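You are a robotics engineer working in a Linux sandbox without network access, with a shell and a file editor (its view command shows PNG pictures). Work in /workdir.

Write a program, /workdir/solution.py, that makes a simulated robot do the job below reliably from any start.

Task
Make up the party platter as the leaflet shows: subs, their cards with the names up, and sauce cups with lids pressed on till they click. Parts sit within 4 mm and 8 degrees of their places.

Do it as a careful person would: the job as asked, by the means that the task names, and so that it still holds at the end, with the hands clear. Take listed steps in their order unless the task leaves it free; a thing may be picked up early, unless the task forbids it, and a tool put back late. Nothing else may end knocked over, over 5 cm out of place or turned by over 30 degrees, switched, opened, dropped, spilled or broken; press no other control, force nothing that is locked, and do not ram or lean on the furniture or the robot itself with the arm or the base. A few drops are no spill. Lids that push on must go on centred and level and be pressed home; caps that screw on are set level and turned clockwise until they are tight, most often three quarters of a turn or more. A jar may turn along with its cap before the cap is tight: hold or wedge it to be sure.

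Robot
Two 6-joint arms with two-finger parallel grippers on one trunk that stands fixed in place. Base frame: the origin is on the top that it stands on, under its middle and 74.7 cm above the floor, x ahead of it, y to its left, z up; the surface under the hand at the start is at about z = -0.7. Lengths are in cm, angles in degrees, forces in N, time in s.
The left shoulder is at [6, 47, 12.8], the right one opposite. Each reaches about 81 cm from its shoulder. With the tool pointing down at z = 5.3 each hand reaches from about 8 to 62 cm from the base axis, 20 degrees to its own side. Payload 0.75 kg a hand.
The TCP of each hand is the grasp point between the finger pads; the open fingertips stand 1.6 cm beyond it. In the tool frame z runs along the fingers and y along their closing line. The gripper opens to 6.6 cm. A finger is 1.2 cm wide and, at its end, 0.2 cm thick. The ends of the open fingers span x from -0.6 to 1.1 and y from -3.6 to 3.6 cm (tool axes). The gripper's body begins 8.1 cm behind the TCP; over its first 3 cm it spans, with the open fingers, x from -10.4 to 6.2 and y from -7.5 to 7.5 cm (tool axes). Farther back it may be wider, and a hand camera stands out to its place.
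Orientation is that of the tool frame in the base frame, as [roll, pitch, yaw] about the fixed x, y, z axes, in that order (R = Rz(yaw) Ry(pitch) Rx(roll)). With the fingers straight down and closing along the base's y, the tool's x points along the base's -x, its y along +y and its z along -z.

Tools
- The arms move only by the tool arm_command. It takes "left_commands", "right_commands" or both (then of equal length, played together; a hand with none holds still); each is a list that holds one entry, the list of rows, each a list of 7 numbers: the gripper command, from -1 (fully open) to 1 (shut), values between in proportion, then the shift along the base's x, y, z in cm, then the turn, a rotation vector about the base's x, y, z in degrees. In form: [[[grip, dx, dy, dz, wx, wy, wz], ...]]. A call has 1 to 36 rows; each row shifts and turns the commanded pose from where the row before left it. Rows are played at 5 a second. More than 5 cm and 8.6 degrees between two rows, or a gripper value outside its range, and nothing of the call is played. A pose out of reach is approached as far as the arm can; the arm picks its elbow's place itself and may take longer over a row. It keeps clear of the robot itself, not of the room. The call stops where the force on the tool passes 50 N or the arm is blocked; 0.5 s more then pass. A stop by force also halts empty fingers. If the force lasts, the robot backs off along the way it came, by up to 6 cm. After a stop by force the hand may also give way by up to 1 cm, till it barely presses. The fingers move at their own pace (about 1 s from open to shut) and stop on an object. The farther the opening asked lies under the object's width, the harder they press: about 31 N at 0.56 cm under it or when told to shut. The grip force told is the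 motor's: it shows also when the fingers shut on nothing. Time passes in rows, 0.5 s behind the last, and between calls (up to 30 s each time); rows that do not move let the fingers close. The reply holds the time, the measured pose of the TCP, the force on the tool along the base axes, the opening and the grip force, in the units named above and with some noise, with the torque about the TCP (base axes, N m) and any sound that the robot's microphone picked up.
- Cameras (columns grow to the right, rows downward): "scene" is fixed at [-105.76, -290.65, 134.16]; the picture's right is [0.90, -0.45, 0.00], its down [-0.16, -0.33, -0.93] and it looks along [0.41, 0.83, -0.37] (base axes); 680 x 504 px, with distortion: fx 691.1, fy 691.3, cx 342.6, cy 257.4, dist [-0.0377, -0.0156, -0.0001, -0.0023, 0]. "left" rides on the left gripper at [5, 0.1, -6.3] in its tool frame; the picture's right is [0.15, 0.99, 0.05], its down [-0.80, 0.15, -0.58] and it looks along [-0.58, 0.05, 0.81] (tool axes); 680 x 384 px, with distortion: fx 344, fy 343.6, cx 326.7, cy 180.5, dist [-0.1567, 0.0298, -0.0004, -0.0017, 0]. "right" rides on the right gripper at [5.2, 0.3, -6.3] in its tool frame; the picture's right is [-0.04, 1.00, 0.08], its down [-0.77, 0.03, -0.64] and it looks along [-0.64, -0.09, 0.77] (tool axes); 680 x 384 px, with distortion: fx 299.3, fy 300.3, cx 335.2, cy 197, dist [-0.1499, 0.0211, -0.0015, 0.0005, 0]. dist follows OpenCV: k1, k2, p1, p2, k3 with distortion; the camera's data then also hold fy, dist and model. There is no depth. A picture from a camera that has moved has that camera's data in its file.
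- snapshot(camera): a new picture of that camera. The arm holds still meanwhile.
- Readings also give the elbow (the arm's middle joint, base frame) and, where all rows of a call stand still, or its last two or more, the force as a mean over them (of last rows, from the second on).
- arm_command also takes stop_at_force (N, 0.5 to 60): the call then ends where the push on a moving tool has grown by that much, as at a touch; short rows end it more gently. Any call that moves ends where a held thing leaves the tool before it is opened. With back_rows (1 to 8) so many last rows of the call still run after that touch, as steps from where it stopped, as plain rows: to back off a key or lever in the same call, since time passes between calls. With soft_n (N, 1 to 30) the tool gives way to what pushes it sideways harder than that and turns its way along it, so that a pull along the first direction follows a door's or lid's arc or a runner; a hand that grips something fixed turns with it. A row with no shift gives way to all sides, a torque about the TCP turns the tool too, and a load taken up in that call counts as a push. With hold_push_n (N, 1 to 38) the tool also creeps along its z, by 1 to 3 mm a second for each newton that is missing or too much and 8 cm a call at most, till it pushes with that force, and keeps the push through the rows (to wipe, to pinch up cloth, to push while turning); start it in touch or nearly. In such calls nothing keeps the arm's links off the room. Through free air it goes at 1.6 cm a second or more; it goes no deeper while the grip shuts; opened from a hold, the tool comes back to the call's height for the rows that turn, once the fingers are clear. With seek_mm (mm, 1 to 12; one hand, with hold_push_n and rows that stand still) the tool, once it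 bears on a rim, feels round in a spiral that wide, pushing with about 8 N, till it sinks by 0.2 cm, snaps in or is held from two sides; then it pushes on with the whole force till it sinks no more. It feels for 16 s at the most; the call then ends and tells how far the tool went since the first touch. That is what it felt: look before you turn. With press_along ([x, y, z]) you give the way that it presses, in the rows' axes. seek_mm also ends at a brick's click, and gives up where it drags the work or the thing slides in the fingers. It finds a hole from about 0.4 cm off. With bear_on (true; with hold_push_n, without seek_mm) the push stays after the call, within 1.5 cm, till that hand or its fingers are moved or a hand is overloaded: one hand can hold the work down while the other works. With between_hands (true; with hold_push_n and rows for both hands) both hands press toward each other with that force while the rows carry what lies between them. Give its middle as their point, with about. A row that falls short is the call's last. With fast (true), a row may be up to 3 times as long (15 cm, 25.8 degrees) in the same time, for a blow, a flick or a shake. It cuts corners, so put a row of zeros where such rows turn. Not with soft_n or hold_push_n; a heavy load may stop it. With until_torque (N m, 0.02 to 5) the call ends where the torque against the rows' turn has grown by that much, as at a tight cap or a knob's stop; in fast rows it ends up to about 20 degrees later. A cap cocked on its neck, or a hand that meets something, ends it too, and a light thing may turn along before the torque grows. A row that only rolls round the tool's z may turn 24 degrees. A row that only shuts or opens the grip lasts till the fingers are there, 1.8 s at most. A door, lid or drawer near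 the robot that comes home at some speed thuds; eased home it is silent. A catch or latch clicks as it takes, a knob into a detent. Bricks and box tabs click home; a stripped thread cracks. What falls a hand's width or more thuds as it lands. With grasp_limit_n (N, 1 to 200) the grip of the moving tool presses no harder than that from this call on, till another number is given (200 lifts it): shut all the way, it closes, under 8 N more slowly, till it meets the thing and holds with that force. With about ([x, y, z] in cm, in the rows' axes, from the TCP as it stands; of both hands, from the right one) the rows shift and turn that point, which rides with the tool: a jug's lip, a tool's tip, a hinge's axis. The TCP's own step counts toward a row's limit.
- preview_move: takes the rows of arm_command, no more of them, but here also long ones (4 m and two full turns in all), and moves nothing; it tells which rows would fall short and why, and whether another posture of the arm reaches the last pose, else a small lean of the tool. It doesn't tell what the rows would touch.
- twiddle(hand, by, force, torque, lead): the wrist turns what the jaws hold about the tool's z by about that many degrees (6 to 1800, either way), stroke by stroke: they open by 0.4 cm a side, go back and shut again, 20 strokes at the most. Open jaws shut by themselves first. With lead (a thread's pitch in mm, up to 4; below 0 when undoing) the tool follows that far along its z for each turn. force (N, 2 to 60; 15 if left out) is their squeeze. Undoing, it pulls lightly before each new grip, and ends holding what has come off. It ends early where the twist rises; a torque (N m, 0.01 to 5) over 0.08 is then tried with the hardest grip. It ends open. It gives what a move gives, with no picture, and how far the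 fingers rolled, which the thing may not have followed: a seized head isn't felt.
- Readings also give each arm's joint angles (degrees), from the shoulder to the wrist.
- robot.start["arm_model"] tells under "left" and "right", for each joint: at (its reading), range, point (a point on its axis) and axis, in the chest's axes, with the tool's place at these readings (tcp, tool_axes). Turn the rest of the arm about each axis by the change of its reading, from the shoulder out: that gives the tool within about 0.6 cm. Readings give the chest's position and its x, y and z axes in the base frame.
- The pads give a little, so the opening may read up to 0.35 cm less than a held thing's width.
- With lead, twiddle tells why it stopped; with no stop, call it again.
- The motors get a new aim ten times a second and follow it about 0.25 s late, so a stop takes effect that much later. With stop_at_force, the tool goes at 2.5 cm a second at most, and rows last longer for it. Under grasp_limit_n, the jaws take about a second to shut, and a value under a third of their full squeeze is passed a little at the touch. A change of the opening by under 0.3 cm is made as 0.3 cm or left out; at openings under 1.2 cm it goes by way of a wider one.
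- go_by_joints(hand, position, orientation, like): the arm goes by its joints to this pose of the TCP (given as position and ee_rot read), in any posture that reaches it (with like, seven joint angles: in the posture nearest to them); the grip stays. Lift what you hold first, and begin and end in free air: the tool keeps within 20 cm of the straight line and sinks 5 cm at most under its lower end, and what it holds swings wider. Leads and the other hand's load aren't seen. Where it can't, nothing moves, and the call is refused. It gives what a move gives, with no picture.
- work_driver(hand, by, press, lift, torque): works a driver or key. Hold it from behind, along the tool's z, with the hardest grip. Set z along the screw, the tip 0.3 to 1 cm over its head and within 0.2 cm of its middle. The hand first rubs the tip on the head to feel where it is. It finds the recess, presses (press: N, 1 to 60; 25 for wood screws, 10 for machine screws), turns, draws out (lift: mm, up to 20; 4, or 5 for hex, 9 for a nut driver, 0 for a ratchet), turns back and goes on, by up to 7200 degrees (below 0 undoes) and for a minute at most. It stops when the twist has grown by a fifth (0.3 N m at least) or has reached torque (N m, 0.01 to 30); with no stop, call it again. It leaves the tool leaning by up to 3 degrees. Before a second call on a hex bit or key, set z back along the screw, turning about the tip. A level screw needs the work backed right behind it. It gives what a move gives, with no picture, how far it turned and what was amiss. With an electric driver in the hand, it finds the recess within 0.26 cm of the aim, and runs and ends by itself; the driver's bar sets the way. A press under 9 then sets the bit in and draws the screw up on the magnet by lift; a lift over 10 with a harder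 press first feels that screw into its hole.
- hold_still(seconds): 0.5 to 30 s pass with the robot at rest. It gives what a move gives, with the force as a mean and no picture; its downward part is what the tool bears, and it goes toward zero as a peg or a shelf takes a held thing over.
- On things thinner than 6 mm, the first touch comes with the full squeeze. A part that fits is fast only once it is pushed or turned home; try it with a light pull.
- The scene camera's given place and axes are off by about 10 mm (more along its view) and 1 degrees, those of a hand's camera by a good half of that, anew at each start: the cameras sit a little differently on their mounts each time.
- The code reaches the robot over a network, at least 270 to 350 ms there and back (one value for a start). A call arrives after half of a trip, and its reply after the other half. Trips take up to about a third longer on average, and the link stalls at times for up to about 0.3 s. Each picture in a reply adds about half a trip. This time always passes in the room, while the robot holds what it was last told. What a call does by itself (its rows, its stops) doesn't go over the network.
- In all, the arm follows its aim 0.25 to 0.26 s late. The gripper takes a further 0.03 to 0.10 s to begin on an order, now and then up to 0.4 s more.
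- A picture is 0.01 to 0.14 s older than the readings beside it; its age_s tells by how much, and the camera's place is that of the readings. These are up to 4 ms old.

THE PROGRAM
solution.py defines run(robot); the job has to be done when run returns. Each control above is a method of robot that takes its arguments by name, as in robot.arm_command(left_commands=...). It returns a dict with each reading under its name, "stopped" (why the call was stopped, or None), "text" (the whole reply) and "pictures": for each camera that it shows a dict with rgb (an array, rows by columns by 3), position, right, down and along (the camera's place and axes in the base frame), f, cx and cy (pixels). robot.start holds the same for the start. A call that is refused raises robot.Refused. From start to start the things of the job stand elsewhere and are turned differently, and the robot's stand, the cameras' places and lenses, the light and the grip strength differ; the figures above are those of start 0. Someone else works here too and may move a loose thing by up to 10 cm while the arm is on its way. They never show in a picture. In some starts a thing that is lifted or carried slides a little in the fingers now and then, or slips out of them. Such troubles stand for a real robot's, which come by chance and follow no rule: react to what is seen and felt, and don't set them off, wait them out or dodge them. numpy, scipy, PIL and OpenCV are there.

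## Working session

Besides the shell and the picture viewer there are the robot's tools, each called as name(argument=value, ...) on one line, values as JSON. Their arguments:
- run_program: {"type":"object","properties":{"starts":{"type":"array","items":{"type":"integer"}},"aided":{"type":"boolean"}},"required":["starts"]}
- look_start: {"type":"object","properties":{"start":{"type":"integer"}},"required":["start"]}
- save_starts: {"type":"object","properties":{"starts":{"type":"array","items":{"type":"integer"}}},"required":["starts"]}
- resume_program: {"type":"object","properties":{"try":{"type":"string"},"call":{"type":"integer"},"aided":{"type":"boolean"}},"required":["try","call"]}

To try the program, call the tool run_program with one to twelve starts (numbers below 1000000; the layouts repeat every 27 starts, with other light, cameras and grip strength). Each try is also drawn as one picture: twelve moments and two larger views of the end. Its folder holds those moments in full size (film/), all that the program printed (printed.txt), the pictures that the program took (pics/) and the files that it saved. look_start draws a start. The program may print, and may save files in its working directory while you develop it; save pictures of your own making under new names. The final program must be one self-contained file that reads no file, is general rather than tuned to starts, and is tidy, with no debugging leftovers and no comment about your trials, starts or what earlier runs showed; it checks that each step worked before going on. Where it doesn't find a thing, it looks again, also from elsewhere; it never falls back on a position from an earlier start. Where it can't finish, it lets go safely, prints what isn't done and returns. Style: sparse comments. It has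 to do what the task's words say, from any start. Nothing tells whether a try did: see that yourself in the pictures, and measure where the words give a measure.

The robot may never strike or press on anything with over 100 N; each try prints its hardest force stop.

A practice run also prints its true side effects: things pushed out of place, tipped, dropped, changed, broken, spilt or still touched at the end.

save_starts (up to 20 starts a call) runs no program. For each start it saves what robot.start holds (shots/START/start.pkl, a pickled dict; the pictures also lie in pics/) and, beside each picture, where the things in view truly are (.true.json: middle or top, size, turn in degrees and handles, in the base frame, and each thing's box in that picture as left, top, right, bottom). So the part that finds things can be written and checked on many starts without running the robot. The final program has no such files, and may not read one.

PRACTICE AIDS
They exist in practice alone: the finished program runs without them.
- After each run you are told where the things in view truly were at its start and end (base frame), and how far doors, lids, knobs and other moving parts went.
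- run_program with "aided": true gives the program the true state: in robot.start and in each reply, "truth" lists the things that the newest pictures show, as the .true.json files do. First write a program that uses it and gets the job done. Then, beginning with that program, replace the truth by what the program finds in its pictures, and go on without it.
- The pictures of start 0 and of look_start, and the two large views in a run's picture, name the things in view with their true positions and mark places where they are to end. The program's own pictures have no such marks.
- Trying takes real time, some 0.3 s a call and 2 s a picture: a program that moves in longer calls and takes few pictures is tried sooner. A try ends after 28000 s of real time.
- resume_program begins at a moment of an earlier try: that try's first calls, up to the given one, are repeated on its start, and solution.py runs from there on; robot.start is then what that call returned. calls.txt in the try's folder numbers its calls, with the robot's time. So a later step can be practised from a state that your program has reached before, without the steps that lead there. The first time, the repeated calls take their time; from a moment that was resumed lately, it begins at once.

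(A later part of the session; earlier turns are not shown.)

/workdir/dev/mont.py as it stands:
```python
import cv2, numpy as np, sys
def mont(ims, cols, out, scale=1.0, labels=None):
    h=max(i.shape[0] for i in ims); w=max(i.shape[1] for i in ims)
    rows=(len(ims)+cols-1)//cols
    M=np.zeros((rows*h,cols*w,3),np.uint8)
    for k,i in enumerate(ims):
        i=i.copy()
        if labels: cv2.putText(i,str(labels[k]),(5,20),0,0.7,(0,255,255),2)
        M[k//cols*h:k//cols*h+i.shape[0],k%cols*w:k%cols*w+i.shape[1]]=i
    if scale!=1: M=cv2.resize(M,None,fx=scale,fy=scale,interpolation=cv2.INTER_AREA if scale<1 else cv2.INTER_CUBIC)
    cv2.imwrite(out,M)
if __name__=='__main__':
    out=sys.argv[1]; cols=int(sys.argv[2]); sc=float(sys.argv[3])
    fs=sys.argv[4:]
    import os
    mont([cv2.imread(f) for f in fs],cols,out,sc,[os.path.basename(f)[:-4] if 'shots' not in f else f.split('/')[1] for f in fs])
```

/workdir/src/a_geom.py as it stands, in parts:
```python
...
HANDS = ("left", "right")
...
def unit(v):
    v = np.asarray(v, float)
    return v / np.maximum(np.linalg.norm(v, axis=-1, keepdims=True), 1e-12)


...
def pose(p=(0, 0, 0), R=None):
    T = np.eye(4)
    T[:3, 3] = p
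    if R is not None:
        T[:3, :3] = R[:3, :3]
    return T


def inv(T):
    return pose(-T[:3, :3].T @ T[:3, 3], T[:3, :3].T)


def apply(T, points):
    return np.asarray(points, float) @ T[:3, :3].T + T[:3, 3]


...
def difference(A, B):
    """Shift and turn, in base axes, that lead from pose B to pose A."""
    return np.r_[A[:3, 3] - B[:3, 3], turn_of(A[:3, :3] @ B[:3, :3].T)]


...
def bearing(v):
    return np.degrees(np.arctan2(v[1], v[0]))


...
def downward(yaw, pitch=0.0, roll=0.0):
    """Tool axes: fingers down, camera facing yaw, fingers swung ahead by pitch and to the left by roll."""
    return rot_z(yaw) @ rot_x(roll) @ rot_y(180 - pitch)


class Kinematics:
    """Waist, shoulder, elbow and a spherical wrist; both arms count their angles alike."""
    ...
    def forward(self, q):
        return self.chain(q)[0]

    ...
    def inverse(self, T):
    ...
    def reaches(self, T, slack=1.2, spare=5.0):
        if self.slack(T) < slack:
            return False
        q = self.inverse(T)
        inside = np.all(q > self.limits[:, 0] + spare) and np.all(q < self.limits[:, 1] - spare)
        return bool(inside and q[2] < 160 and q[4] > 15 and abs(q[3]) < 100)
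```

```bash
cd /workdir && cat $(ls -d runs/* | tail -1)/printed.txt
```

```text
9 [14.72, -28.84, -12.99, 0.9, -0.8, -0.41] -> 2.5 [44.29, -46.93, 14.98] [179.4, -0.8, 179.6] [-0.2, 6.7, 0.0, 96.7, 0.7, 77.4, 0.0] [-4.8, -1.0, -1.3] 6.61
1 [0, 0, 0, 0, 0, 0] -> 3.5 [44.34, -46.92, 14.94] [179.3, -0.8, 179.7] [-0.2, 6.8, 0.0, 96.7, 0.7, 77.4, -0.1] [-4.8, -0.5, -1.7] 6.61
5 [0, 0, 0, 0, 0, 0] -> 5.4 [44.34, -46.92, 14.94] [179.3, -0.8, 179.7] [-0.2, 6.8, 0.0, 96.7, 0.7, 77.4, -0.1] [-4.8, 1.1, -1.2] 6.61
10 [0, 0, 0, 0, 0, 0] -> 8.2 [44.34, -46.92, 14.94] [179.3, -0.8, 179.7] [-0.2, 6.8, 0.0, 96.7, 0.7, 77.4, -0.1] [-5.4, 0.3, -0.3] 6.61
axis 1 1
1 [0.15, 0.0, 0.0, 0.0, 0.0, 0.0] -> 9.2 [44.5, -46.91, 14.93] [179.3, -0.7, 179.8] [-0.2, 7.0, 0.0, 96.4, 0.7, 77.4, -0.2] [-5.7, 1.0, -1.7] 6.61
1 [0.15, 0.0, 0.0, 0.0, 0.0, 0.0] -> 10.2 [44.75, -46.92, 15.06] [179.3, -0.6, 179.9] [-0.2, 7.3, 0.0, 95.7, 0.7, 77.6, -0.3] [-5.2, 0.4, -0.5] 6.61
1 [0.15, 0.0, 0.0, 0.0, 0.0, 0.0] -> 11.3 [44.94, -46.92, 15.03] [179.3, -0.6, 179.9] [-0.2, 7.7, 0.0, 95.3, 0.7, 77.6, -0.3] [-4.8, 0.9, -0.8] 6.61
1 [0.15, 0.0, 0.0, 0.0, 0.0, 0.0] -> 12.3 [45.17, -46.93, 15.0] [179.3, -0.6, 179.9] [-0.2, 8.1, 0.0, 94.8, 0.7, 77.8, -0.3] [-5.6, 0.0, -1.5] 6.61
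1 [0.15, 0.0, 0.0, 0.0, 0.0, 0.0] -> 13.3 [45.25, -46.92, 14.98] [179.3, -0.6, 179.9] [-0.2, 8.3, 0.0, 94.5, 0.7, 77.8, -0.3] [-4.9, 0.8, -1.0] 6.61
1 [0.15, 0.0, 0.0, 0.0, 0.0, 0.0] -> 14.3 [45.43, -46.91, 15.07] [179.3, -0.6, 179.9] [-0.2, 8.6, 0.0, 94.0, 0.7, 78.1, -0.3] [-5.7, 0.5, -2.1] 6.61
1 [0.15, 0.0, 0.0, 0.0, 0.0, 0.0] -> 15.3 [45.55, -46.93, 15.08] [179.3, -0.6, 179.9] [-0.2, 8.8, 0.0, 93.7, 0.7, 78.1, -0.3] [-6.4, 0.6, -1.6] 6.61
axis 1 -1
1 [-0.15, 0.0, 0.0, 0.0, 0.0, 0.0] -> 16.4 [45.57, -46.93, 15.08] [179.3, -0.6, 179.9] [-0.2, 8.9, 0.0, 93.6, 0.7, 78.1, -0.3] [-1.6, 0.2, 0.3] 6.61
1 [-0.15, 0.0, 0.0, 0.0, 0.0, 0.0] -> 17.4 [45.57, -46.93, 15.08] [179.3, -0.6, 179.9] [-0.2, 8.9, 0.0, 93.6, 0.7, 78.1, -0.3] [0.5, -0.1, 1.0] 6.61
1 [-0.15, 0.0, 0.0, 0.0, 0.0, 0.0] -> 18.4 [45.58, -46.93, 15.07] [179.3, -0.5, 179.9] [-0.2, 8.9, 0.0, 93.6, 0.7, 78.1, -0.3] [3.2, 0.5, 1.1] 6.61
1 [-0.15, 0.0, 0.0, 0.0, 0.0, 0.0] -> 19.5 [45.47, -46.92, 14.85] [179.3, -0.8, 179.9] [-0.2, 8.9, 0.0, 94.0, 0.7, 77.9, -0.3] [4.9, -0.5, 0.7] 6.61
1 [-0.15, 0.0, 0.0, 0.0, 0.0, 0.0] -> 20.5 [45.26, -46.95, 14.63] [179.3, -1.1, 179.9] [-0.2, 8.8, 0.0, 94.6, 0.7, 77.8, -0.3] [5.8, -0.5, 0.0] 6.61
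1 [-0.15, 0.0, 0.0, 0.0, 0.0, 0.0] -> 21.5 [45.11, -46.93, 14.61] [179.3, -1.2, 179.9] [-0.2, 8.6, 0.0, 94.9, 0.7, 77.7, -0.3] [6.1, 0.0, -0.4] 6.61
1 [-0.15, 0.0, 0.0, 0.0, 0.0, 0.0] -> 22.6 [44.99, -46.93, 14.62] [179.3, -1.1, 179.9] [-0.2, 8.3, 0.0, 95.3, 0.7, 77.6, -0.3] [6.3, 0.5, 0.9] 6.61
axis 2 1
1 [0.0, 0.15, 0.0, 0.0, 0.0, 0.0] -> 23.6 [44.99, -46.93, 14.62] [179.3, -1.1, 179.9] [-0.2, 8.3, 0.0, 95.3, 0.7, 77.6, -0.3] [4.6, -0.1, -0.4] 6.61
1 [0.0, 0.15, 0.0, 0.0, 0.0, 0.0] -> 24.6 [44.99, -46.93, 14.61] [179.3, -1.1, 179.9] [-0.2, 8.3, 0.0, 95.3, 0.7, 77.6, -0.3] [6.4, -0.1, 0.4] 6.61
1 [0.0, 0.15, 0.0, 0.0, 0.0, 0.0] -> 25.7 [44.99, -46.93, 14.62] [179.3, -1.1, 179.9] [-0.2, 8.3, 0.0, 95.3, 0.7, 77.6, -0.3] [5.1, -1.8, 0.4] 6.61
1 [0.0, 0.15, 0.0, 0.0, 0.0, 0.0] -> 26.7 [44.96, -46.79, 14.66] [179.3, -1.1, -180.0] [0.0, 8.3, 0.0, 95.3, 0.7, 77.6, -0.2] [4.9, -0.9, -0.8] 6.61
1 [0.0, 0.15, 0.0, 0.0, 0.0, 0.0] -> 27.7 [44.99, -46.62, 14.67] [179.3, -1.1, 179.9] [0.2, 8.3, 0.0, 95.3, 0.7, 77.6, 0.1] [5.2, -0.9, 0.6] 6.61
1 [0.0, 0.15, 0.0, 0.0, 0.0, 0.0] -> 28.7 [44.94, -46.44, 14.65] [179.3, -1.1, 179.9] [0.5, 8.3, 0.0, 95.3, 0.7, 77.6, 0.4] [6.2, -0.7, -0.4] 6.61
1 [0.0, 0.15, 0.0, 0.0, 0.0, 0.0] -> 29.7 [44.95, -46.27, 14.65] [179.3, -1.1, 179.9] [0.7, 8.3, 0.0, 95.3, 0.7, 77.6, 0.6] [5.4, -1.6, 0.0] 6.61
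axis 2 -1
1 [0.0, -0.15, 0.0, 0.0, 0.0, 0.0] -> 30.8 [44.95, -46.22, 14.65] [179.3, -1.1, 179.9] [0.8, 8.3, 0.0, 95.3, 0.7, 77.6, 0.7] [4.9, -0.8, 0.4] 6.61
1 [0.0, -0.15, 0.0, 0.0, 0.0, 0.0] -> 31.8 [44.97, -46.2, 14.64] [179.3, -1.1, 179.9] [0.8, 8.3, 0.0, 95.3, 0.7, 77.6, 0.7] [5.7, 0.4, 0.1] 6.61
1 [0.0, -0.15, 0.0, 0.0, 0.0, 0.0] -> 32.8 [44.93, -46.2, 14.65] [179.3, -1.1, 179.9] [0.8, 8.2, 0.0, 95.4, 0.7, 77.6, 0.7] [6.0, 2.2, 0.4] 6.61
1 [0.0, -0.15, 0.0, 0.0, 0.0, 0.0] -> 33.8 [44.94, -46.36, 14.63] [179.3, -1.1, 179.9] [0.6, 8.2, 0.0, 95.4, 0.7, 77.6, 0.5] [3.6, 0.0, 0.5] 6.61
1 [0.0, -0.15, 0.0, 0.0, 0.0, 0.0] -> 34.8 [44.91, -46.51, 14.64] [179.3, -1.1, 179.9] [0.4, 8.2, 0.0, 95.4, 0.7, 77.6, 0.3] [4.4, -0.2, -0.1] 6.61
1 [0.0, -0.15, 0.0, 0.0, 0.0, 0.0] -> 35.9 [44.94, -46.74, 14.66] [179.3, -1.1, 179.9] [0.0, 8.2, 0.0, 95.4, 0.7, 77.6, 0.0] [4.9, 0.3, 0.3] 6.61
1 [0.0, -0.15, 0.0, 0.0, 0.0, 0.0] -> 36.9 [44.92, -46.82, 14.64] [179.3, -1.1, 179.9] [-0.1, 8.2, 0.0, 95.4, 0.7, 77.6, -0.2] [5.4, 0.7, -0.3] 6.61
axis 3 1
1 [0.0, 0.0, 0.15, 0.0, 0.0, 0.0] -> 37.9 [44.89, -46.82, 14.64] [179.3, -1.2, 179.9] [-0.1, 8.2, 0.0, 95.4, 0.7, 77.7, -0.2] [3.6, 1.7, -0.4] 6.61
1 [0.0, 0.0, 0.15, 0.0, 0.0, 0.0] -> 38.9 [44.84, -46.82, 14.67] [179.3, -1.3, 179.9] [-0.1, 8.1, 0.0, 95.4, 0.7, 77.8, -0.2] [3.5, 1.0, -1.2] 6.61
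1 [0.0, 0.0, 0.15, 0.0, 0.0, 0.0] -> 39.9 [44.73, -46.83, 14.82] [179.3, -1.4, 179.9] [-0.1, 7.9, 0.0, 95.4, 0.7, 78.1, -0.2] [2.8, 0.2, -1.8] 6.61
1 [0.0, 0.0, 0.15, 0.0, 0.0, 0.0] -> 41.0 [44.61, -46.8, 14.87] [179.3, -1.7, 179.9] [-0.1, 7.9, 0.0, 95.3, 0.7, 78.5, -0.2] [0.6, 0.2, -3.3] 6.61
1 [0.0, 0.0, 0.15, 0.0, 0.0, 0.0] -> 42.0 [44.65, -46.84, 15.01] [179.3, -1.7, 179.9] [-0.1, 7.9, 0.0, 95.0, 0.7, 78.9, -0.2] [0.1, 0.4, -2.1] 6.61
1 [0.0, 0.0, 0.15, 0.0, 0.0, 0.0] -> 43.0 [44.6, -46.84, 15.15] [179.3, -1.8, 179.9] [-0.1, 7.8, 0.0, 95.0, 0.7, 79.1, -0.2] [0.8, -0.3, -2.5] 6.61
1 [0.0, 0.0, 0.15, 0.0, 0.0, 0.0] -> 44.0 [44.71, -46.86, 15.36] [179.3, -1.7, 179.9] [-0.1, 7.8, 0.0, 94.5, 0.7, 79.4, -0.2] [-0.1, 0.9, -2.9] 6.61
axis 3 -1
1 [0.0, 0.0, -0.15, 0.0, 0.0, 0.0] -> 45.2 [44.73, -46.86, 15.36] [179.3, -1.6, 179.9] [-0.1, 7.8, 0.0, 94.5, 0.7, 79.3, -0.2] [2.3, 0.6, -1.0] 6.61
1 [0.0, 0.0, -0.15, 0.0, 0.0, 0.0] -> 46.2 [44.78, -46.85, 15.35] [179.3, -1.4, 179.9] [-0.1, 7.8, 0.0, 94.5, 0.7, 79.2, -0.2] [2.7, 1.1, -1.3] 6.61
1 [0.0, 0.0, -0.15, 0.0, 0.0, 0.0] -> 47.3 [44.9, -46.87, 15.35] [179.3, -1.1, 179.9] [-0.1, 7.8, 0.0, 94.5, 0.7, 78.8, -0.2] [4.0, -0.1, -0.1] 6.61
1 [0.0, 0.0, -0.15, 0.0, 0.0, 0.0] -> 48.3 [44.95, -46.84, 15.33] [179.3, -0.9, 179.9] [-0.1, 7.8, 0.0, 94.6, 0.7, 78.6, -0.2] [4.1, 0.9, -0.4] 6.61
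1 [0.0, 0.0, -0.15, 0.0, 0.0, 0.0] -> 49.3 [44.91, -46.86, 15.2] [179.3, -0.9, 179.9] [-0.1, 7.8, 0.0, 94.9, 0.7, 78.3, -0.2] [4.5, -0.2, 0.5] 6.61
1 [0.0, 0.0, -0.15, 0.0, 0.0, 0.0] -> 50.4 [44.98, -46.84, 15.11] [179.3, -0.7, 179.9] [-0.1, 7.8, 0.0, 95.0, 0.7, 77.9, -0.2] [3.5, -0.1, 0.5] 6.61
1 [0.0, 0.0, -0.15, 0.0, 0.0, 0.0] -> 51.4 [44.93, -46.83, 14.98] [179.3, -0.7, 179.9] [-0.1, 7.8, 0.0, 95.2, 0.7, 77.7, -0.2] [3.4, 0.6, 1.4] 6.61
axis 1 1
4 [2.0, 0.0, 0.0, 0.0, 0.0, 0.0] -> 53.0 [46.59, -46.85, 15.02] [179.3, -0.7, 179.9] [-0.1, 10.8, 0.0, 91.1, 0.7, 78.8, -0.2] [-5.7, 1.6, -0.9] 6.61
4 [2.0, 0.0, 0.0, 0.0, 0.0, 0.0] -> 54.7 [48.56, -46.85, 14.97] [179.3, -0.6, 179.9] [-0.1, 14.5, 0.0, 85.9, 0.7, 80.3, -0.2] [-5.1, 1.5, -1.2] 6.61
5 [0, 0, 0, 0, 0, 0] -> 56.5 [48.61, -46.85, 15.01] [179.3, -0.6, 179.9] [-0.1, 14.6, 0.0, 85.7, 0.7, 80.4, -0.2] [-6.6, 1.2, -2.0] 6.61
axis 1 -1
4 [-2.0, 0.0, 0.0, 0.0, 0.0, 0.0] -> 58.1 [46.99, -46.86, 14.54] [179.3, -1.2, 179.9] [-0.1, 12.1, 0.0, 90.2, 0.7, 79.0, -0.2] [5.9, 0.3, 0.6] 6.61
4 [-2.0, 0.0, 0.0, 0.0, 0.0, 0.0] -> 59.7 [45.01, -46.85, 14.62] [179.3, -1.1, 179.9] [-0.1, 8.4, 0.0, 95.2, 0.7, 77.6, -0.2] [6.3, -0.2, -0.1] 6.61
5 [0, 0, 0, 0, 0, 0] -> 61.6 [44.91, -46.84, 14.66] [179.3, -1.1, 179.9] [-0.1, 8.2, 0.0, 95.4, 0.7, 77.6, -0.2] [6.0, -0.1, 0.3] 6.61
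axis 2 1
4 [0.0, 2.0, 0.0, 0.0, 0.0, 0.0] -> 63.2 [44.85, -45.21, 14.67] [179.4, -1.1, 180.0] [2.3, 8.1, 0.0, 95.4, 0.7, 77.6, 2.1] [4.5, -0.8, -0.3] 6.61
4 [0.0, 2.0, 0.0, 0.0, 0.0, 0.0] -> 64.8 [44.71, -43.23, 14.68] [179.4, -1.1, 180.0] [5.2, 8.1, 0.0, 95.5, 0.7, 77.6, 5.0] [0.1, -0.7, -1.1] 6.61
5 [0, 0, 0, 0, 0, 0] -> 66.6 [44.71, -43.23, 14.68] [179.4, -1.1, 180.0] [5.2, 8.1, 0.0, 95.5, 0.7, 77.6, 5.0] [-0.7, -0.3, -1.4] 6.61
axis 2 -1
4 [0.0, -2.0, 0.0, 0.0, 0.0, 0.0] -> 68.2 [44.84, -44.81, 14.68] [179.4, -1.1, 179.9] [2.9, 8.1, 0.0, 95.4, 0.7, 77.6, 2.8] [1.7, 0.9, -1.9] 6.61
4 [0.0, -2.0, 0.0, 0.0, 0.0, 0.0] -> 69.9 [44.86, -46.82, 14.67] [179.3, -1.2, 179.9] [-0.1, 8.1, 0.0, 95.4, 0.7, 77.7, -0.1] [3.5, 0.9, 0.1] 6.61
5 [0, 0, 0, 0, 0, 0] -> 71.7 [44.86, -46.82, 14.67] [179.3, -1.2, 179.9] [-0.1, 8.1, 0.0, 95.4, 0.7, 77.7, -0.2] [4.8, 0.8, -0.2] 6.61
axis 3 1
4 [0.0, 0.0, 2.0, 0.0, 0.0, 0.0] -> 73.4 [44.7, -46.89, 16.27] [179.3, -1.8, 179.9] [-0.2, 7.5, 0.0, 93.1, 0.7, 81.2, -0.3] [-0.4, 1.5, -1.7] 6.61
4 [0.0, 0.0, 2.0, 0.0, 0.0, 0.0] -> 75.0 [44.76, -46.88, 18.15] [179.3, -1.8, -180.0] [-0.2, 7.1, 0.0, 90.1, 0.7, 84.7, -0.3] [1.5, 0.3, -3.1] 6.61
5 [0, 0, 0, 0, 0, 0] -> 76.8 [44.76, -46.88, 18.15] [179.3, -1.8, -180.0] [-0.2, 7.1, 0.0, 90.1, 0.7, 84.7, -0.3] [0.7, 0.9, -2.6] 6.61
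axis 3 -1
4 [0.0, 0.0, -2.0, 0.0, 0.0, 0.0] -> 78.5 [45.1, -46.9, 17.12] [179.3, -0.4, 179.9] [-0.2, 7.1, 0.0, 92.0, 0.7, 81.3, -0.3] [3.5, 0.0, 1.1] 6.61
4 [0.0, 0.0, -2.0, 0.0, 0.0, 0.0] -> 80.1 [44.94, -46.88, 15.44] [179.3, 0.1, 179.9] [-0.2, 7.1, 0.0, 95.3, 0.7, 77.6, -0.3] [0.1, 1.2, 2.6] 6.61
5 [0, 0, 0, 0, 0, 0] -> 82.0 [44.94, -46.88, 15.44] [179.3, 0.1, 179.9] [-0.2, 7.1, 0.0, 95.3, 0.7, 77.6, -0.3] [0.4, 0.2, 2.3] 6.61
```

```bash
cd /workdir && cat > src/x_exp2.py <<'E'
import pickle
def run(robot):
    LOG=[('start',None,robot.start,robot.start)]
    last=[robot.start]
    rng=np.random.default_rng(1)
    K={h:Kinematics(robot.start['arm_model'][h],np.array([0,0,12.8])) for h in HANDS}
    def meas(h):
        r=last[0]; return pose(r[h+'_position'],Rotation.from_euler('xyz',r[h+'_ee_rot'],degrees=True).as_matrix())
    def cmd(h,rows,**k):
        for i in range(0,len(rows),36):
            r=robot.arm_command(**{h+'_commands':[[list(map(float,x)) for x in rows[i:i+36]]]},**k); last[0]=r
            if r['stopped'] or 'reach' in r['text']: print(r['text'])
    def move(h,T,g=-1):
        q0=K[h].inverse(meas(h)); q1=K[h].inverse(T)
        A=meas(h)
        n=1
        while True:
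            Ts=[A]+[K[h].forward(q0+(q1-q0)*i/n) for i in range(1,n+1)]
            D=np.array([difference(b,a) for a,b in zip(Ts,Ts[1:])])
            if np.linalg.norm(D[:,:3],axis=1).max()<4.9 and np.linalg.norm(D[:,3:],axis=1).max()<8.5: break
            n+=1
        cmd(h,[[g,*d] for d in D]+[[g,0,0,0,0,0,0]])
    def snap(h):
        r=robot.snapshot(camera=h); LOG.append(('snap',h,r,last[0]))
    pl=[t for t in robot.start['truth'] if 'platter' in t['name']][0]
    c=np.array(pl['centre'])
    park={'left':pose([32,47,26],downward(0,-15)),'right':pose([32,-47,26],downward(0,-15))}
    for h in HANDS: move(h,park[h])
    for h in HANDS:
        s=1 if h=='left' else -1
        for g in (-1,-0.5,0,0.5,0.85,1,0,-1):
            cmd(h,[[g,0,0,0,0,0,0]]*2); snap(h)
        n=0
        while n<36:
            if n<24:
                aim=c+[rng.uniform(-10,10),rng.uniform(-12,12),0]
            else:
                ts=[t for t in robot.start['truth'] if s*(t['centre'][1]-c[1])>10]
                aim=np.array(ts[rng.integers(len(ts))]['centre'])
            R=downward(bearing(aim-K[h].shoulder)+rng.uniform(-110,110),rng.uniform(-25,25),rng.uniform(-25,25))
            z=rng.uniform(11,24)
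            v=R@unit([-0.35,0,0.93]); cam=aim-v*(z+6)/-v[2]
            T=pose(cam-R@[5,0,-6.3],R)
            if not K[h].reaches(T) or T[2,3]<11.5: continue
            body=apply(T,[[x,y,-8] for x in(-10.4,6.2) for y in (-7.5,7.5)])
            if body[:,0].max()>c[0]+18 or T[0,3]<14 or body[:,2].min()<12: continue
            move(h,T); snap(h); n+=1
        move(h,park[h])
    pickle.dump(LOG,open('log.pkl','wb'))
E
cat src/a_geom.py src/x_exp2.py > solution.py
```

```text
(no output)
```

run_program(starts=[0,3,5,10,13,24], aided=true)

```text
start 0: the program ran to its end; ended at 302 s after 180 calls; force stops 0; side effects: none; picture: runs/006_start0/film.png
truly, at the start (base frame, cm): party platter middle [35.4, -4.3, 0.1], turned -88.0 degrees; ham sub middle [12.6, -1.2, 1.8], turned 5.0 degrees; ham sub middle [44.1, 43.9, 2.3], turned -166.0 degrees; ham card middle [41.7, -28.9, 3.6], turned -102.0 degrees; turkey sub middle [31.3, 20.2, 3.0], turned 2.0 degrees; turkey sub middle [41.3, 20.1, 3.0], turned 88.0 degrees; turkey card middle [51.0, -30.9, 3.6], turned -102.0 degrees; veggie sub middle [43.7, 31.0, 3.0], turned 176.0 degrees; veggie sub middle [24.3, 34.8, 3.0], turned 32.0 degrees; veggie card middle [46.3, -29.9, 3.6], turned -102.0 degrees; marinara sauce cup middle [28.2, -60.7, 1.0], turned -17.0 degrees; garlic sauce cup middle [19.7, -35.0, 1.0], turned -59.0 degrees; pesto sauce cup middle [17.9, -9.0, 1.0], turned -93.0 degrees; sauce lid middle [25.4, -48.9, -0.2], turned -170.0 degrees; sauce lid middle [59.9, -48.9, -0.2], turned 13.0 degrees; sauce lid middle [43.5, -44.8, -0.2], turned -66.0 degrees
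truly, at the end (base frame, cm): party platter middle [35.4, -4.3, 0.1], turned -88.0 degrees; ham sub middle [12.6, -1.2, 1.8], turned 5.0 degrees; ham sub middle [44.1, 43.9, 2.3], turned -166.0 degrees; ham card middle [41.7, -28.9, 3.6], turned -102.0 degrees; turkey sub middle [31.3, 20.2, 3.0], turned 2.0 degrees; turkey sub middle [41.3, 20.1, 3.0], turned 88.0 degrees; turkey card middle [51.0, -30.9, 3.6], turned -102.0 degrees; veggie sub middle [43.7, 31.0, 3.0], turned 176.0 degrees; veggie sub middle [24.3, 34.8, 3.0], turned 32.0 degrees; veggie card middle [46.3, -29.9, 3.6], turned -102.0 degrees; marinara sauce cup middle [28.2, -60.7, 1.0], turned -17.0 degrees; garlic sauce cup middle [19.7, -35.0, 1.0], turned -59.0 degrees; pesto sauce cup middle [17.9, -9.0, 1.0], turned -93.0 degrees; honey mustard sauce cup middle [18.8, -26.7, 1.0], turned -168.0 degrees; sauce lid middle [25.4, -48.9, -0.2], turned -170.0 degrees; sauce lid middle [59.9, -48.9, -0.2], turned 13.0 degrees

start 3: the program ran to its end; ended at 314 s after 180 calls; force stops 0; side effects: none; picture: runs/006_start3/film.png
truly, at the start (base frame, cm): party platter middle [31.3, 7.6, 0.7], turned 1.0 degrees; ham sub middle [16.4, 35.0, 2.4], turned -107.0 degrees; ham sub middle [33.4, 44.5, 3.6], turned -76.0 degrees; ham card middle [52.2, -12.7, 4.3], turned -88.0 degrees; turkey sub middle [30.5, 25.7, 3.6], turned 4.0 degrees; turkey sub middle [48.9, 53.0, 2.4], turned 127.0 degrees; turkey card middle [47.4, -12.9, 4.3], turned -88.0 degrees; veggie sub middle [56.9, 40.9, 2.4], turned 113.0 degrees; veggie sub middle [27.2, 37.9, 3.6], turned 143.0 degrees; veggie card middle [42.6, -13.1, 4.3], turned 92.0 degrees; marinara sauce cup middle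 [27.7, -19.1, 1.6], turned -55.0 degrees; garlic sauce cup middle [19.3, -16.1, 1.6], turned -175.0 degrees; pesto sauce cup middle [63.6, -28.1, 1.6], turned -5.0 degrees; honey mustard sauce cup middle [37.7, -21.1, 1.6], turned -101.0 degrees; sauce lid middle [18.9, -37.1, 0.3], turned -147.0 degrees; sauce lid middle [11.3, -27.7, 0.3], turned -171.0 degrees
truly, at the end (base frame, cm): party platter middle [31.3, 7.6, 0.7], turned 1.0 degrees; ham sub middle [16.4, 35.0, 2.4], turned -107.0 degrees; ham sub middle [33.4, 44.5, 3.6], turned -76.0 degrees; ham card middle [52.2, -12.7, 4.3], turned -88.0 degrees; turkey sub middle [30.5, 25.7, 3.6], turned 4.0 degrees; turkey sub middle [48.9, 53.0, 2.4], turned 127.0 degrees; turkey card middle [47.4, -12.9, 4.3], turned -88.0 degrees; veggie sub middle [56.9, 40.9, 2.4], turned 113.0 degrees; veggie sub middle [27.2, 37.9, 3.6], turned 143.0 degrees; veggie card middle [42.6, -13.1, 4.3], turned 92.0 degrees; marinara sauce cup middle [27.7, -19.1, 1.6], turned -55.0 degrees; garlic sauce cup middle [19.3, -16.1, 1.6], turned -175.0 degrees; pesto sauce cup middle [63.6, -28.1, 1.6], turned -5.0 degrees; honey mustard sauce cup middle [37.7, -21.1, 1.6], turned -101.0 degrees; sauce lid middle [18.9, -37.1, 0.3], turned -147.0 degrees; sauce lid middle [11.3, -27.7, 0.3], turned -171.0 degrees

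start 5: the program ran to its end; ended at 312 s after 180 calls; force stops 0; side effects: none; picture: runs/006_start5/film.png
truly, at the start (base frame, cm): party platter middle [32.7, -4.6, 0.6], turned -96.0 degrees; ham sub middle [12.0, 1.6, 2.2], turned -90.0 degrees; ham sub middle [43.2, 31.4, 3.4], turned 68.0 degrees; ham card middle [45.8, -27.9, 4.0], turned 91.0 degrees; turkey sub middle [51.6, 28.5, 2.9], turned -11.0 degrees; turkey sub middle [40.7, 19.6, 3.4], turned 49.0 degrees; turkey card middle [41.1, -27.9, 4.0], turned 91.0 degrees; veggie sub middle [33.8, 30.5, 3.4], turned -125.0 degrees; veggie sub middle [23.4, 26.7, 3.4], turned 106.0 degrees; veggie card middle [36.4, -28.0, 4.0], turned 91.0 degrees; marinara sauce cup middle [33.3, -49.2, 1.5], turned 10.0 degrees; garlic sauce cup middle [7.4, -29.0, 1.5], turned -108.0 degrees; pesto sauce cup middle [2.2, -12.1, 1.5], turned -104.0 degrees; honey mustard sauce cup middle [25.8, -26.5, 1.5], turned -84.0 degrees; sauce lid middle [20.7, -53.5, 0.2], turned 96.0 degrees; sauce lid middle [22.9, -39.5, 0.2], turned 34.0 degrees
truly, at the end (base frame, cm): party platter middle [32.7, -4.6, 0.6], turned -96.0 degrees; ham sub middle [12.0, 1.6, 2.2], turned -90.0 degrees; ham sub middle [43.2, 31.4, 3.4], turned 68.0 degrees; ham card middle [45.8, -27.9, 4.0], turned 91.0 degrees; turkey sub middle [51.6, 28.5, 2.9], turned -11.0 degrees; turkey sub middle [40.7, 19.6, 3.4], turned 49.0 degrees; turkey card middle [41.1, -27.9, 4.0], turned 91.0 degrees; veggie sub middle [33.8, 30.5, 3.4], turned -125.0 degrees; veggie sub middle [23.4, 26.7, 3.4], turned 106.0 degrees; veggie card middle [36.4, -28.0, 4.0], turned 91.0 degrees; marinara sauce cup middle [33.3,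 -49.2, 1.5], turned 10.0 degrees; garlic sauce cup middle [7.4, -29.0, 1.5], turned -108.0 degrees; pesto sauce cup middle [2.2, -12.1, 1.5], turned -104.0 degrees; honey mustard sauce cup middle [25.8, -26.5, 1.5], turned -84.0 degrees; sauce lid middle [20.7, -53.5, 0.2], turned 96.0 degrees; sauce lid middle [22.9, -39.5, 0.2], turned 34.0 degrees

start 10: the program ran to its end; ended at 317 s after 180 calls; force stops 0; side effects: none; picture: runs/006_start10/film.png
truly, at the start (base frame, cm): party platter middle [38.8, 0.0, 0.6], turned -84.0 degrees; ham sub middle [17.4, 26.7, 2.2], turned 16.0 degrees; ham sub middle [16.6, 17.0, 2.2], turned -52.0 degrees; ham card middle [48.6, -29.4, 4.0], turned 98.0 degrees; turkey sub middle [52.9, 40.3, 3.3], turned 130.0 degrees; turkey sub middle [38.5, 52.1, 2.2], turned -178.0 degrees; turkey card middle [53.2, -28.7, 4.0], turned -82.0 degrees; veggie sub middle [47.9, 26.0, 3.3], turned -102.0 degrees; veggie sub middle [21.8, 41.6, 2.2], turned 89.0 degrees; veggie card middle [57.8, -28.0, 4.0], turned -82.0 degrees; marinara sauce cup middle [25.4, -44.5, 1.5], turned -154.0 degrees; garlic sauce cup middle [16.4, 3.6, 1.5], turned 113.0 degrees; pesto sauce cup middle [50.9, -48.6, 1.5], turned 102.0 degrees; honey mustard sauce cup middle [12.6, -11.4, 1.5], turned -173.0 degrees; sauce lid middle [32.1, -58.0, 0.2], turned 115.0 degrees; sauce lid middle [6.6, -26.5, 0.2], turned -5.0 degrees
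truly, at the end (base frame, cm): party platter middle [38.8, 0.0, 0.6], turned -84.0 degrees; ham sub middle [17.4, 26.7, 2.2], turned 16.0 degrees; ham sub middle [16.6, 17.0, 2.2], turned -52.0 degrees; ham card middle [48.6, -29.4, 4.0], turned 98.0 degrees; turkey sub middle [52.9, 40.3, 3.3], turned 130.0 degrees; turkey sub middle [38.5, 52.1, 2.2], turned -178.0 degrees; turkey card middle [53.2, -28.7, 4.0], turned -82.0 degrees; veggie sub middle [47.9, 26.0, 3.3], turned -102.0 degrees; veggie sub middle [21.8, 41.6, 2.2], turned 89.0 degrees; veggie card middle [57.8, -28.0, 4.0], turned -82.0 degrees; marinara sauce cup middle [25.4, -44.5, 1.5], turned -154.0 degrees; garlic sauce cup middle [16.4, 3.6, 1.5], turned 113.0 degrees; pesto sauce cup middle [50.9, -48.6, 1.5], turned 102.0 degrees; honey mustard sauce cup middle [12.6, -11.4, 1.5], turned -173.0 degrees; sauce lid middle [32.1, -58.0, 0.2], turned 115.0 degrees; sauce lid middle [6.6, -26.5, 0.2], turned -5.0 degrees

start 13: the program ran to its end; ended at 322 s after 180 calls; force stops 0; side effects: none; picture: runs/006_start13/film.png
truly, at the start (base frame, cm): party platter middle [38.6, 0.7, 0.3], turned -96.0 degrees; ham sub middle [19.3, 28.3, 1.9], turned 158.0 degrees; ham sub middle [57.5, 36.5, 1.9], turned -118.0 degrees; ham card middle [38.5, -26.0, 3.7], turned -119.0 degrees; turkey sub middle [29.0, 43.0, 3.2], turned 105.0 degrees; turkey sub middle [34.0, 26.8, 3.2], turned -91.0 degrees; turkey card middle [46.6, -30.5, 3.7], turned 61.0 degrees; veggie sub middle [58.4, 27.4, 1.9], turned -10.0 degrees; veggie sub middle [42.2, 38.2, 3.2], turned 31.0 degrees; veggie card middle [42.5, -28.2, 3.7], turned -119.0 degrees; marinara sauce cup middle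 [27.4, -35.4, 1.2], turned 38.0 degrees; garlic sauce cup middle [13.5, -12.0, 1.2], turned 147.0 degrees; pesto sauce cup middle [20.1, -25.2, 1.2], turned -8.0 degrees; honey mustard sauce cup middle [10.9, 1.1, 1.2], turned -113.0 degrees; sauce lid middle [28.1, -20.9, -0.1], turned 92.0 degrees; sauce lid middle [40.2, -45.1, -0.1], turned 52.0 degrees
truly, at the end (base frame, cm): party platter middle [38.6, 0.7, 0.3], turned -96.0 degrees; ham sub middle [19.3, 28.3, 1.9], turned 158.0 degrees; ham sub middle [57.5, 36.5, 1.9], turned -118.0 degrees; ham card middle [38.5, -26.0, 3.7], turned -119.0 degrees; turkey sub middle [29.0, 43.0, 3.2], turned 105.0 degrees; turkey sub middle [34.0, 26.8, 3.2], turned -91.0 degrees; turkey card middle [46.6, -30.5, 3.7], turned 61.0 degrees; veggie sub middle [58.4, 27.4, 1.9], turned -10.0 degrees; veggie sub middle [42.2, 38.2, 3.2], turned 31.0 degrees; veggie card middle [42.5, -28.2, 3.7], turned -119.0 degrees; marinara sauce cup middle [27.4, -35.4, 1.2], turned 38.0 degrees; garlic sauce cup middle [13.5, -12.0, 1.2], turned 147.0 degrees; pesto sauce cup middle [20.1, -25.2, 1.2], turned -8.0 degrees; honey mustard sauce cup middle [10.9, 1.1, 1.2], turned -113.0 degrees; sauce lid middle [28.1, -20.9, -0.1], turned 92.0 degrees; sauce lid middle [40.2, -45.1, -0.1], turned 52.0 degrees

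start 24: the program ran to its end; ended at 312 s after 180 calls; force stops 0; side effects: none; picture: runs/006_start24/film.png
truly, at the start (base frame, cm): party platter middle [40.5, -1.2, 0.4], turned -97.0 degrees; ham sub middle [17.4, 16.4, 2.0], turned -148.0 degrees; ham sub middle [43.2, 21.4, 3.2], turned -8.0 degrees; ham card middle [50.2, -29.2, 3.7], turned 107.0 degrees; turkey sub middle [24.5, 34.9, 2.7], turned -175.0 degrees; turkey sub middle [59.4, 36.3, 2.7], turned -169.0 degrees; turkey card middle [54.5, -27.9, 3.7], turned 107.0 degrees; veggie sub middle [40.6, 37.8, 3.2], turned -171.0 degrees; veggie sub middle [31.2, 23.8, 3.2], turned -152.0 degrees; veggie card middle [45.8, -30.6, 3.7], turned 107.0 degrees; marinara sauce cup middle [5.6, -12.5, 1.3], turned -13.0 degrees; pesto sauce cup middle [11.5, 0.3, 1.3], turned 19.0 degrees; honey mustard sauce cup middle [29.6, -22.0, 1.3], turned -129.0 degrees; sauce lid middle [23.3, -44.5, 0.0], turned 117.0 degrees; sauce lid middle [67.7, -29.3, 0.0], turned 15.0 degrees; sauce lid middle [53.5, -42.1, 0.0], turned -3.0 degrees
truly, at the end (base frame, cm): party platter middle [40.5, -1.2, 0.4], turned -97.0 degrees; ham sub middle [17.4, 16.4, 2.0], turned -148.0 degrees; ham sub middle [43.2, 21.4, 3.2], turned -8.0 degrees; ham card middle [50.2, -29.2, 3.7], turned 107.0 degrees; turkey sub middle [24.5, 34.9, 2.7], turned -175.0 degrees; turkey sub middle [59.4, 36.3, 2.7], turned -169.0 degrees; turkey card middle [54.5, -27.9, 3.7], turned 107.0 degrees; veggie sub middle [40.6, 37.8, 3.2], turned -171.0 degrees; veggie sub middle [31.2, 23.8, 3.2], turned -152.0 degrees; veggie card middle [45.8, -30.6, 3.7], turned 107.0 degrees; marinara sauce cup middle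 [5.6, -12.5, 1.3], turned -13.0 degrees; garlic sauce cup middle [21.8, -27.8, 1.3], turned 100.0 degrees; pesto sauce cup middle [11.5, 0.3, 1.3], turned 19.0 degrees; honey mustard sauce cup middle [29.6, -22.0, 1.3], turned -129.0 degrees; sauce lid middle [23.3, -44.5, 0.0], turned 117.0 degrees; sauce lid middle [67.7, -29.3, 0.0], turned 15.0 degrees
```

```bash
cd /workdir; ls runs; df -h . /tmp
```

```text
002_start1
004_start0
005_start0
006_start0
006_start10
006_start13
006_start24
006_start3
006_start5
Filesystem      Size  Used Avail Use% Mounted on
/dev/vda        252G  2.2G   79G   3% /
/dev/vda        252G  2.2G   79G   3% /
```

```bash
cd /workdir && cat > dev/common.py <<'E'
import sys, pickle, glob, json, os
sys.path.insert(0,'/workdir/dev')
from mont import mont
for _f in sorted(glob.glob('/workdir/src/[a-w]_*.py')):
    exec(compile(open(_f).read(),_f,'exec'))
np.set_printoptions(precision=2,suppress=True,linewidth=200)
def load(run):
    L=pickle.load(open(f'/workdir/runs/{run}/log.pkl','rb'))
    return L
def bgr(rgb): return np.ascontiguousarray(rgb[...,::-1])
def Tcam(c): return pose(c['position'],Rotation.from_matrix(np.c_[c['right'],c['down'],c['along']]).as_matrix())
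def Tread(r,h): return pose(r[h+'_position'],Rotation.from_euler('xyz',r[h+'_ee_rot'],degrees=True).as_matrix())
def proj(c,T,P):
    Q=apply(inv(T),P); x=Q[...,0]/Q[...,2]; y=Q[...,1]/Q[...,2]
    k1,k2,p1,p2,k3=c['dist']; r2=x*x+y*y; g=1+k1*r2+k2*r2*r2
    return np.stack([(x*g+2*p1*x*y+p2*(r2+2*x*x))*c['f']+c['cx'],(y*g+p1*(r2+2*y*y)+2*p2*x*y)*c['fy']+c['cy']],-1)
E
python3 - <<'E'
import sys; sys.path.insert(0,'/workdir/dev')
from common import *
ims=[]
for run,ks in (('006_start0',(10,14,56)),('006_start3',(11,15,57)),('006_start10',(12,16,58)),('006_start24',(13,17,59))):
    L=load(run)
    for k in ks:
        _,h,r,m=L[k]; im=bgr(r['pictures'][h]['rgb'])
        for t in r['truth']:
            if 'box' in t: cv2.rectangle(im,tuple(t['box'][:2]),tuple(t['box'][2:]),(255,0,255),1)
        ims.append(im)
print(r['truth'])
mont(ims,3,'/tmp/m.png')
E
```

```text
[{'name': 'party platter', 'centre': [40.5, -1.2, 0.4], 'size': [30.9, 24.4, 1.7], 'yaw': -97.0, 'tilt': 0, 'foot_top_z': [-0.5, 1.3]}, {'name': 'ham sub', 'centre': [17.4, 16.4, 2.0], 'size': [8.1, 5.2, 4.9], 'yaw': -148.0, 'tilt': 0, 'foot_top_z': [-0.5, 4.5]}, {'name': 'ham sub', 'centre': [43.2, 21.4, 3.2], 'size': [8.1, 5.2, 4.9], 'yaw': -8.0, 'tilt': 0, 'foot_top_z': [0.7, 5.6]}, {'name': 'ham card', 'centre': [50.2, -29.2, 3.7], 'size': [6.1, 0.2, 7.6], 'yaw': 107.0, 'tilt': 0, 'foot_top_z': [-0.1, 7.6]}, {'name': 'turkey sub', 'centre': [24.5, 34.9, 2.7], 'size': [8.1, 5.2, 4.9], 'yaw': -175.0, 'tilt': 10, 'foot_top_z': [-0.5, 5.9]}, {'name': 'turkey sub', 'centre': [59.4, 36.3, 2.7], 'size': [8.1, 5.2, 4.9], 'yaw': -169.0, 'tilt': 9, 'foot_top_z': [-0.5, 5.9]}, {'name': 'turkey card', 'centre': [54.5, -27.9, 3.7], 'size': [6.1, 0.2, 7.6], 'yaw': 107.0, 'tilt': 0, 'foot_top_z': [-0.1, 7.6]}, {'name':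 'veggie sub', 'centre': [40.6, 37.8, 3.2], 'size': [8.1, 5.2, 4.9], 'yaw': -171.0, 'tilt': 0, 'foot_top_z': [0.7, 5.6]}, {'name': 'veggie sub', 'centre': [31.2, 23.8, 3.2], 'size': [8.1, 5.2, 4.9], 'yaw': -152.0, 'tilt': 0, 'foot_top_z': [0.7, 5.6]}, {'name': 'veggie card', 'centre': [45.8, -30.6, 3.7], 'size': [6.1, 0.2, 7.6], 'yaw': 107.0, 'tilt': 0, 'foot_top_z': [-0.1, 7.6]}, {'name': 'marinara sauce cup', 'centre': [5.6, -12.5, 1.3], 'size': [5.2, 5.2, 3.5], 'yaw': -13.0, 'tilt': 0, 'foot_top_z': [-0.5, 3.0]}, {'name': 'pesto sauce cup', 'centre': [11.5, 0.3, 1.3], 'size': [5.2, 5.2, 3.5], 'yaw': 19.0, 'tilt': 0, 'foot_top_z': [-0.5, 3.0]}, {'name': 'honey mustard sauce cup', 'centre': [29.6, -22.0, 1.3], 'size': [5.2, 5.2, 3.5], 'yaw': -129.0, 'tilt': 0, 'foot_top_z': [-0.5, 3.0]}, {'name': 'sauce lid', 'centre': [23.3, -44.5, 0.0], 'size': [5.8, 5.8, 1.0], 'yaw': 117.0, 'tilt': 0, 'foot_top_z': [-0.5, 0.5]}, {'name': 'sauce lid', 'centre': [67.7, -29.3, 0.0], 'size': [5.8, 5.8, 1.0], 'yaw': 15.0, 'tilt': 0, 'foot_top_z': [-0.5, 0.5]}, {'name': 'sauce lid', 'centre': [53.5, -42.1, 0.0], 'size': [5.8, 5.8, 1.0], 'yaw': -3.0, 'tilt': 0, 'foot_top_z': [-0.5, 0.5]}]
```

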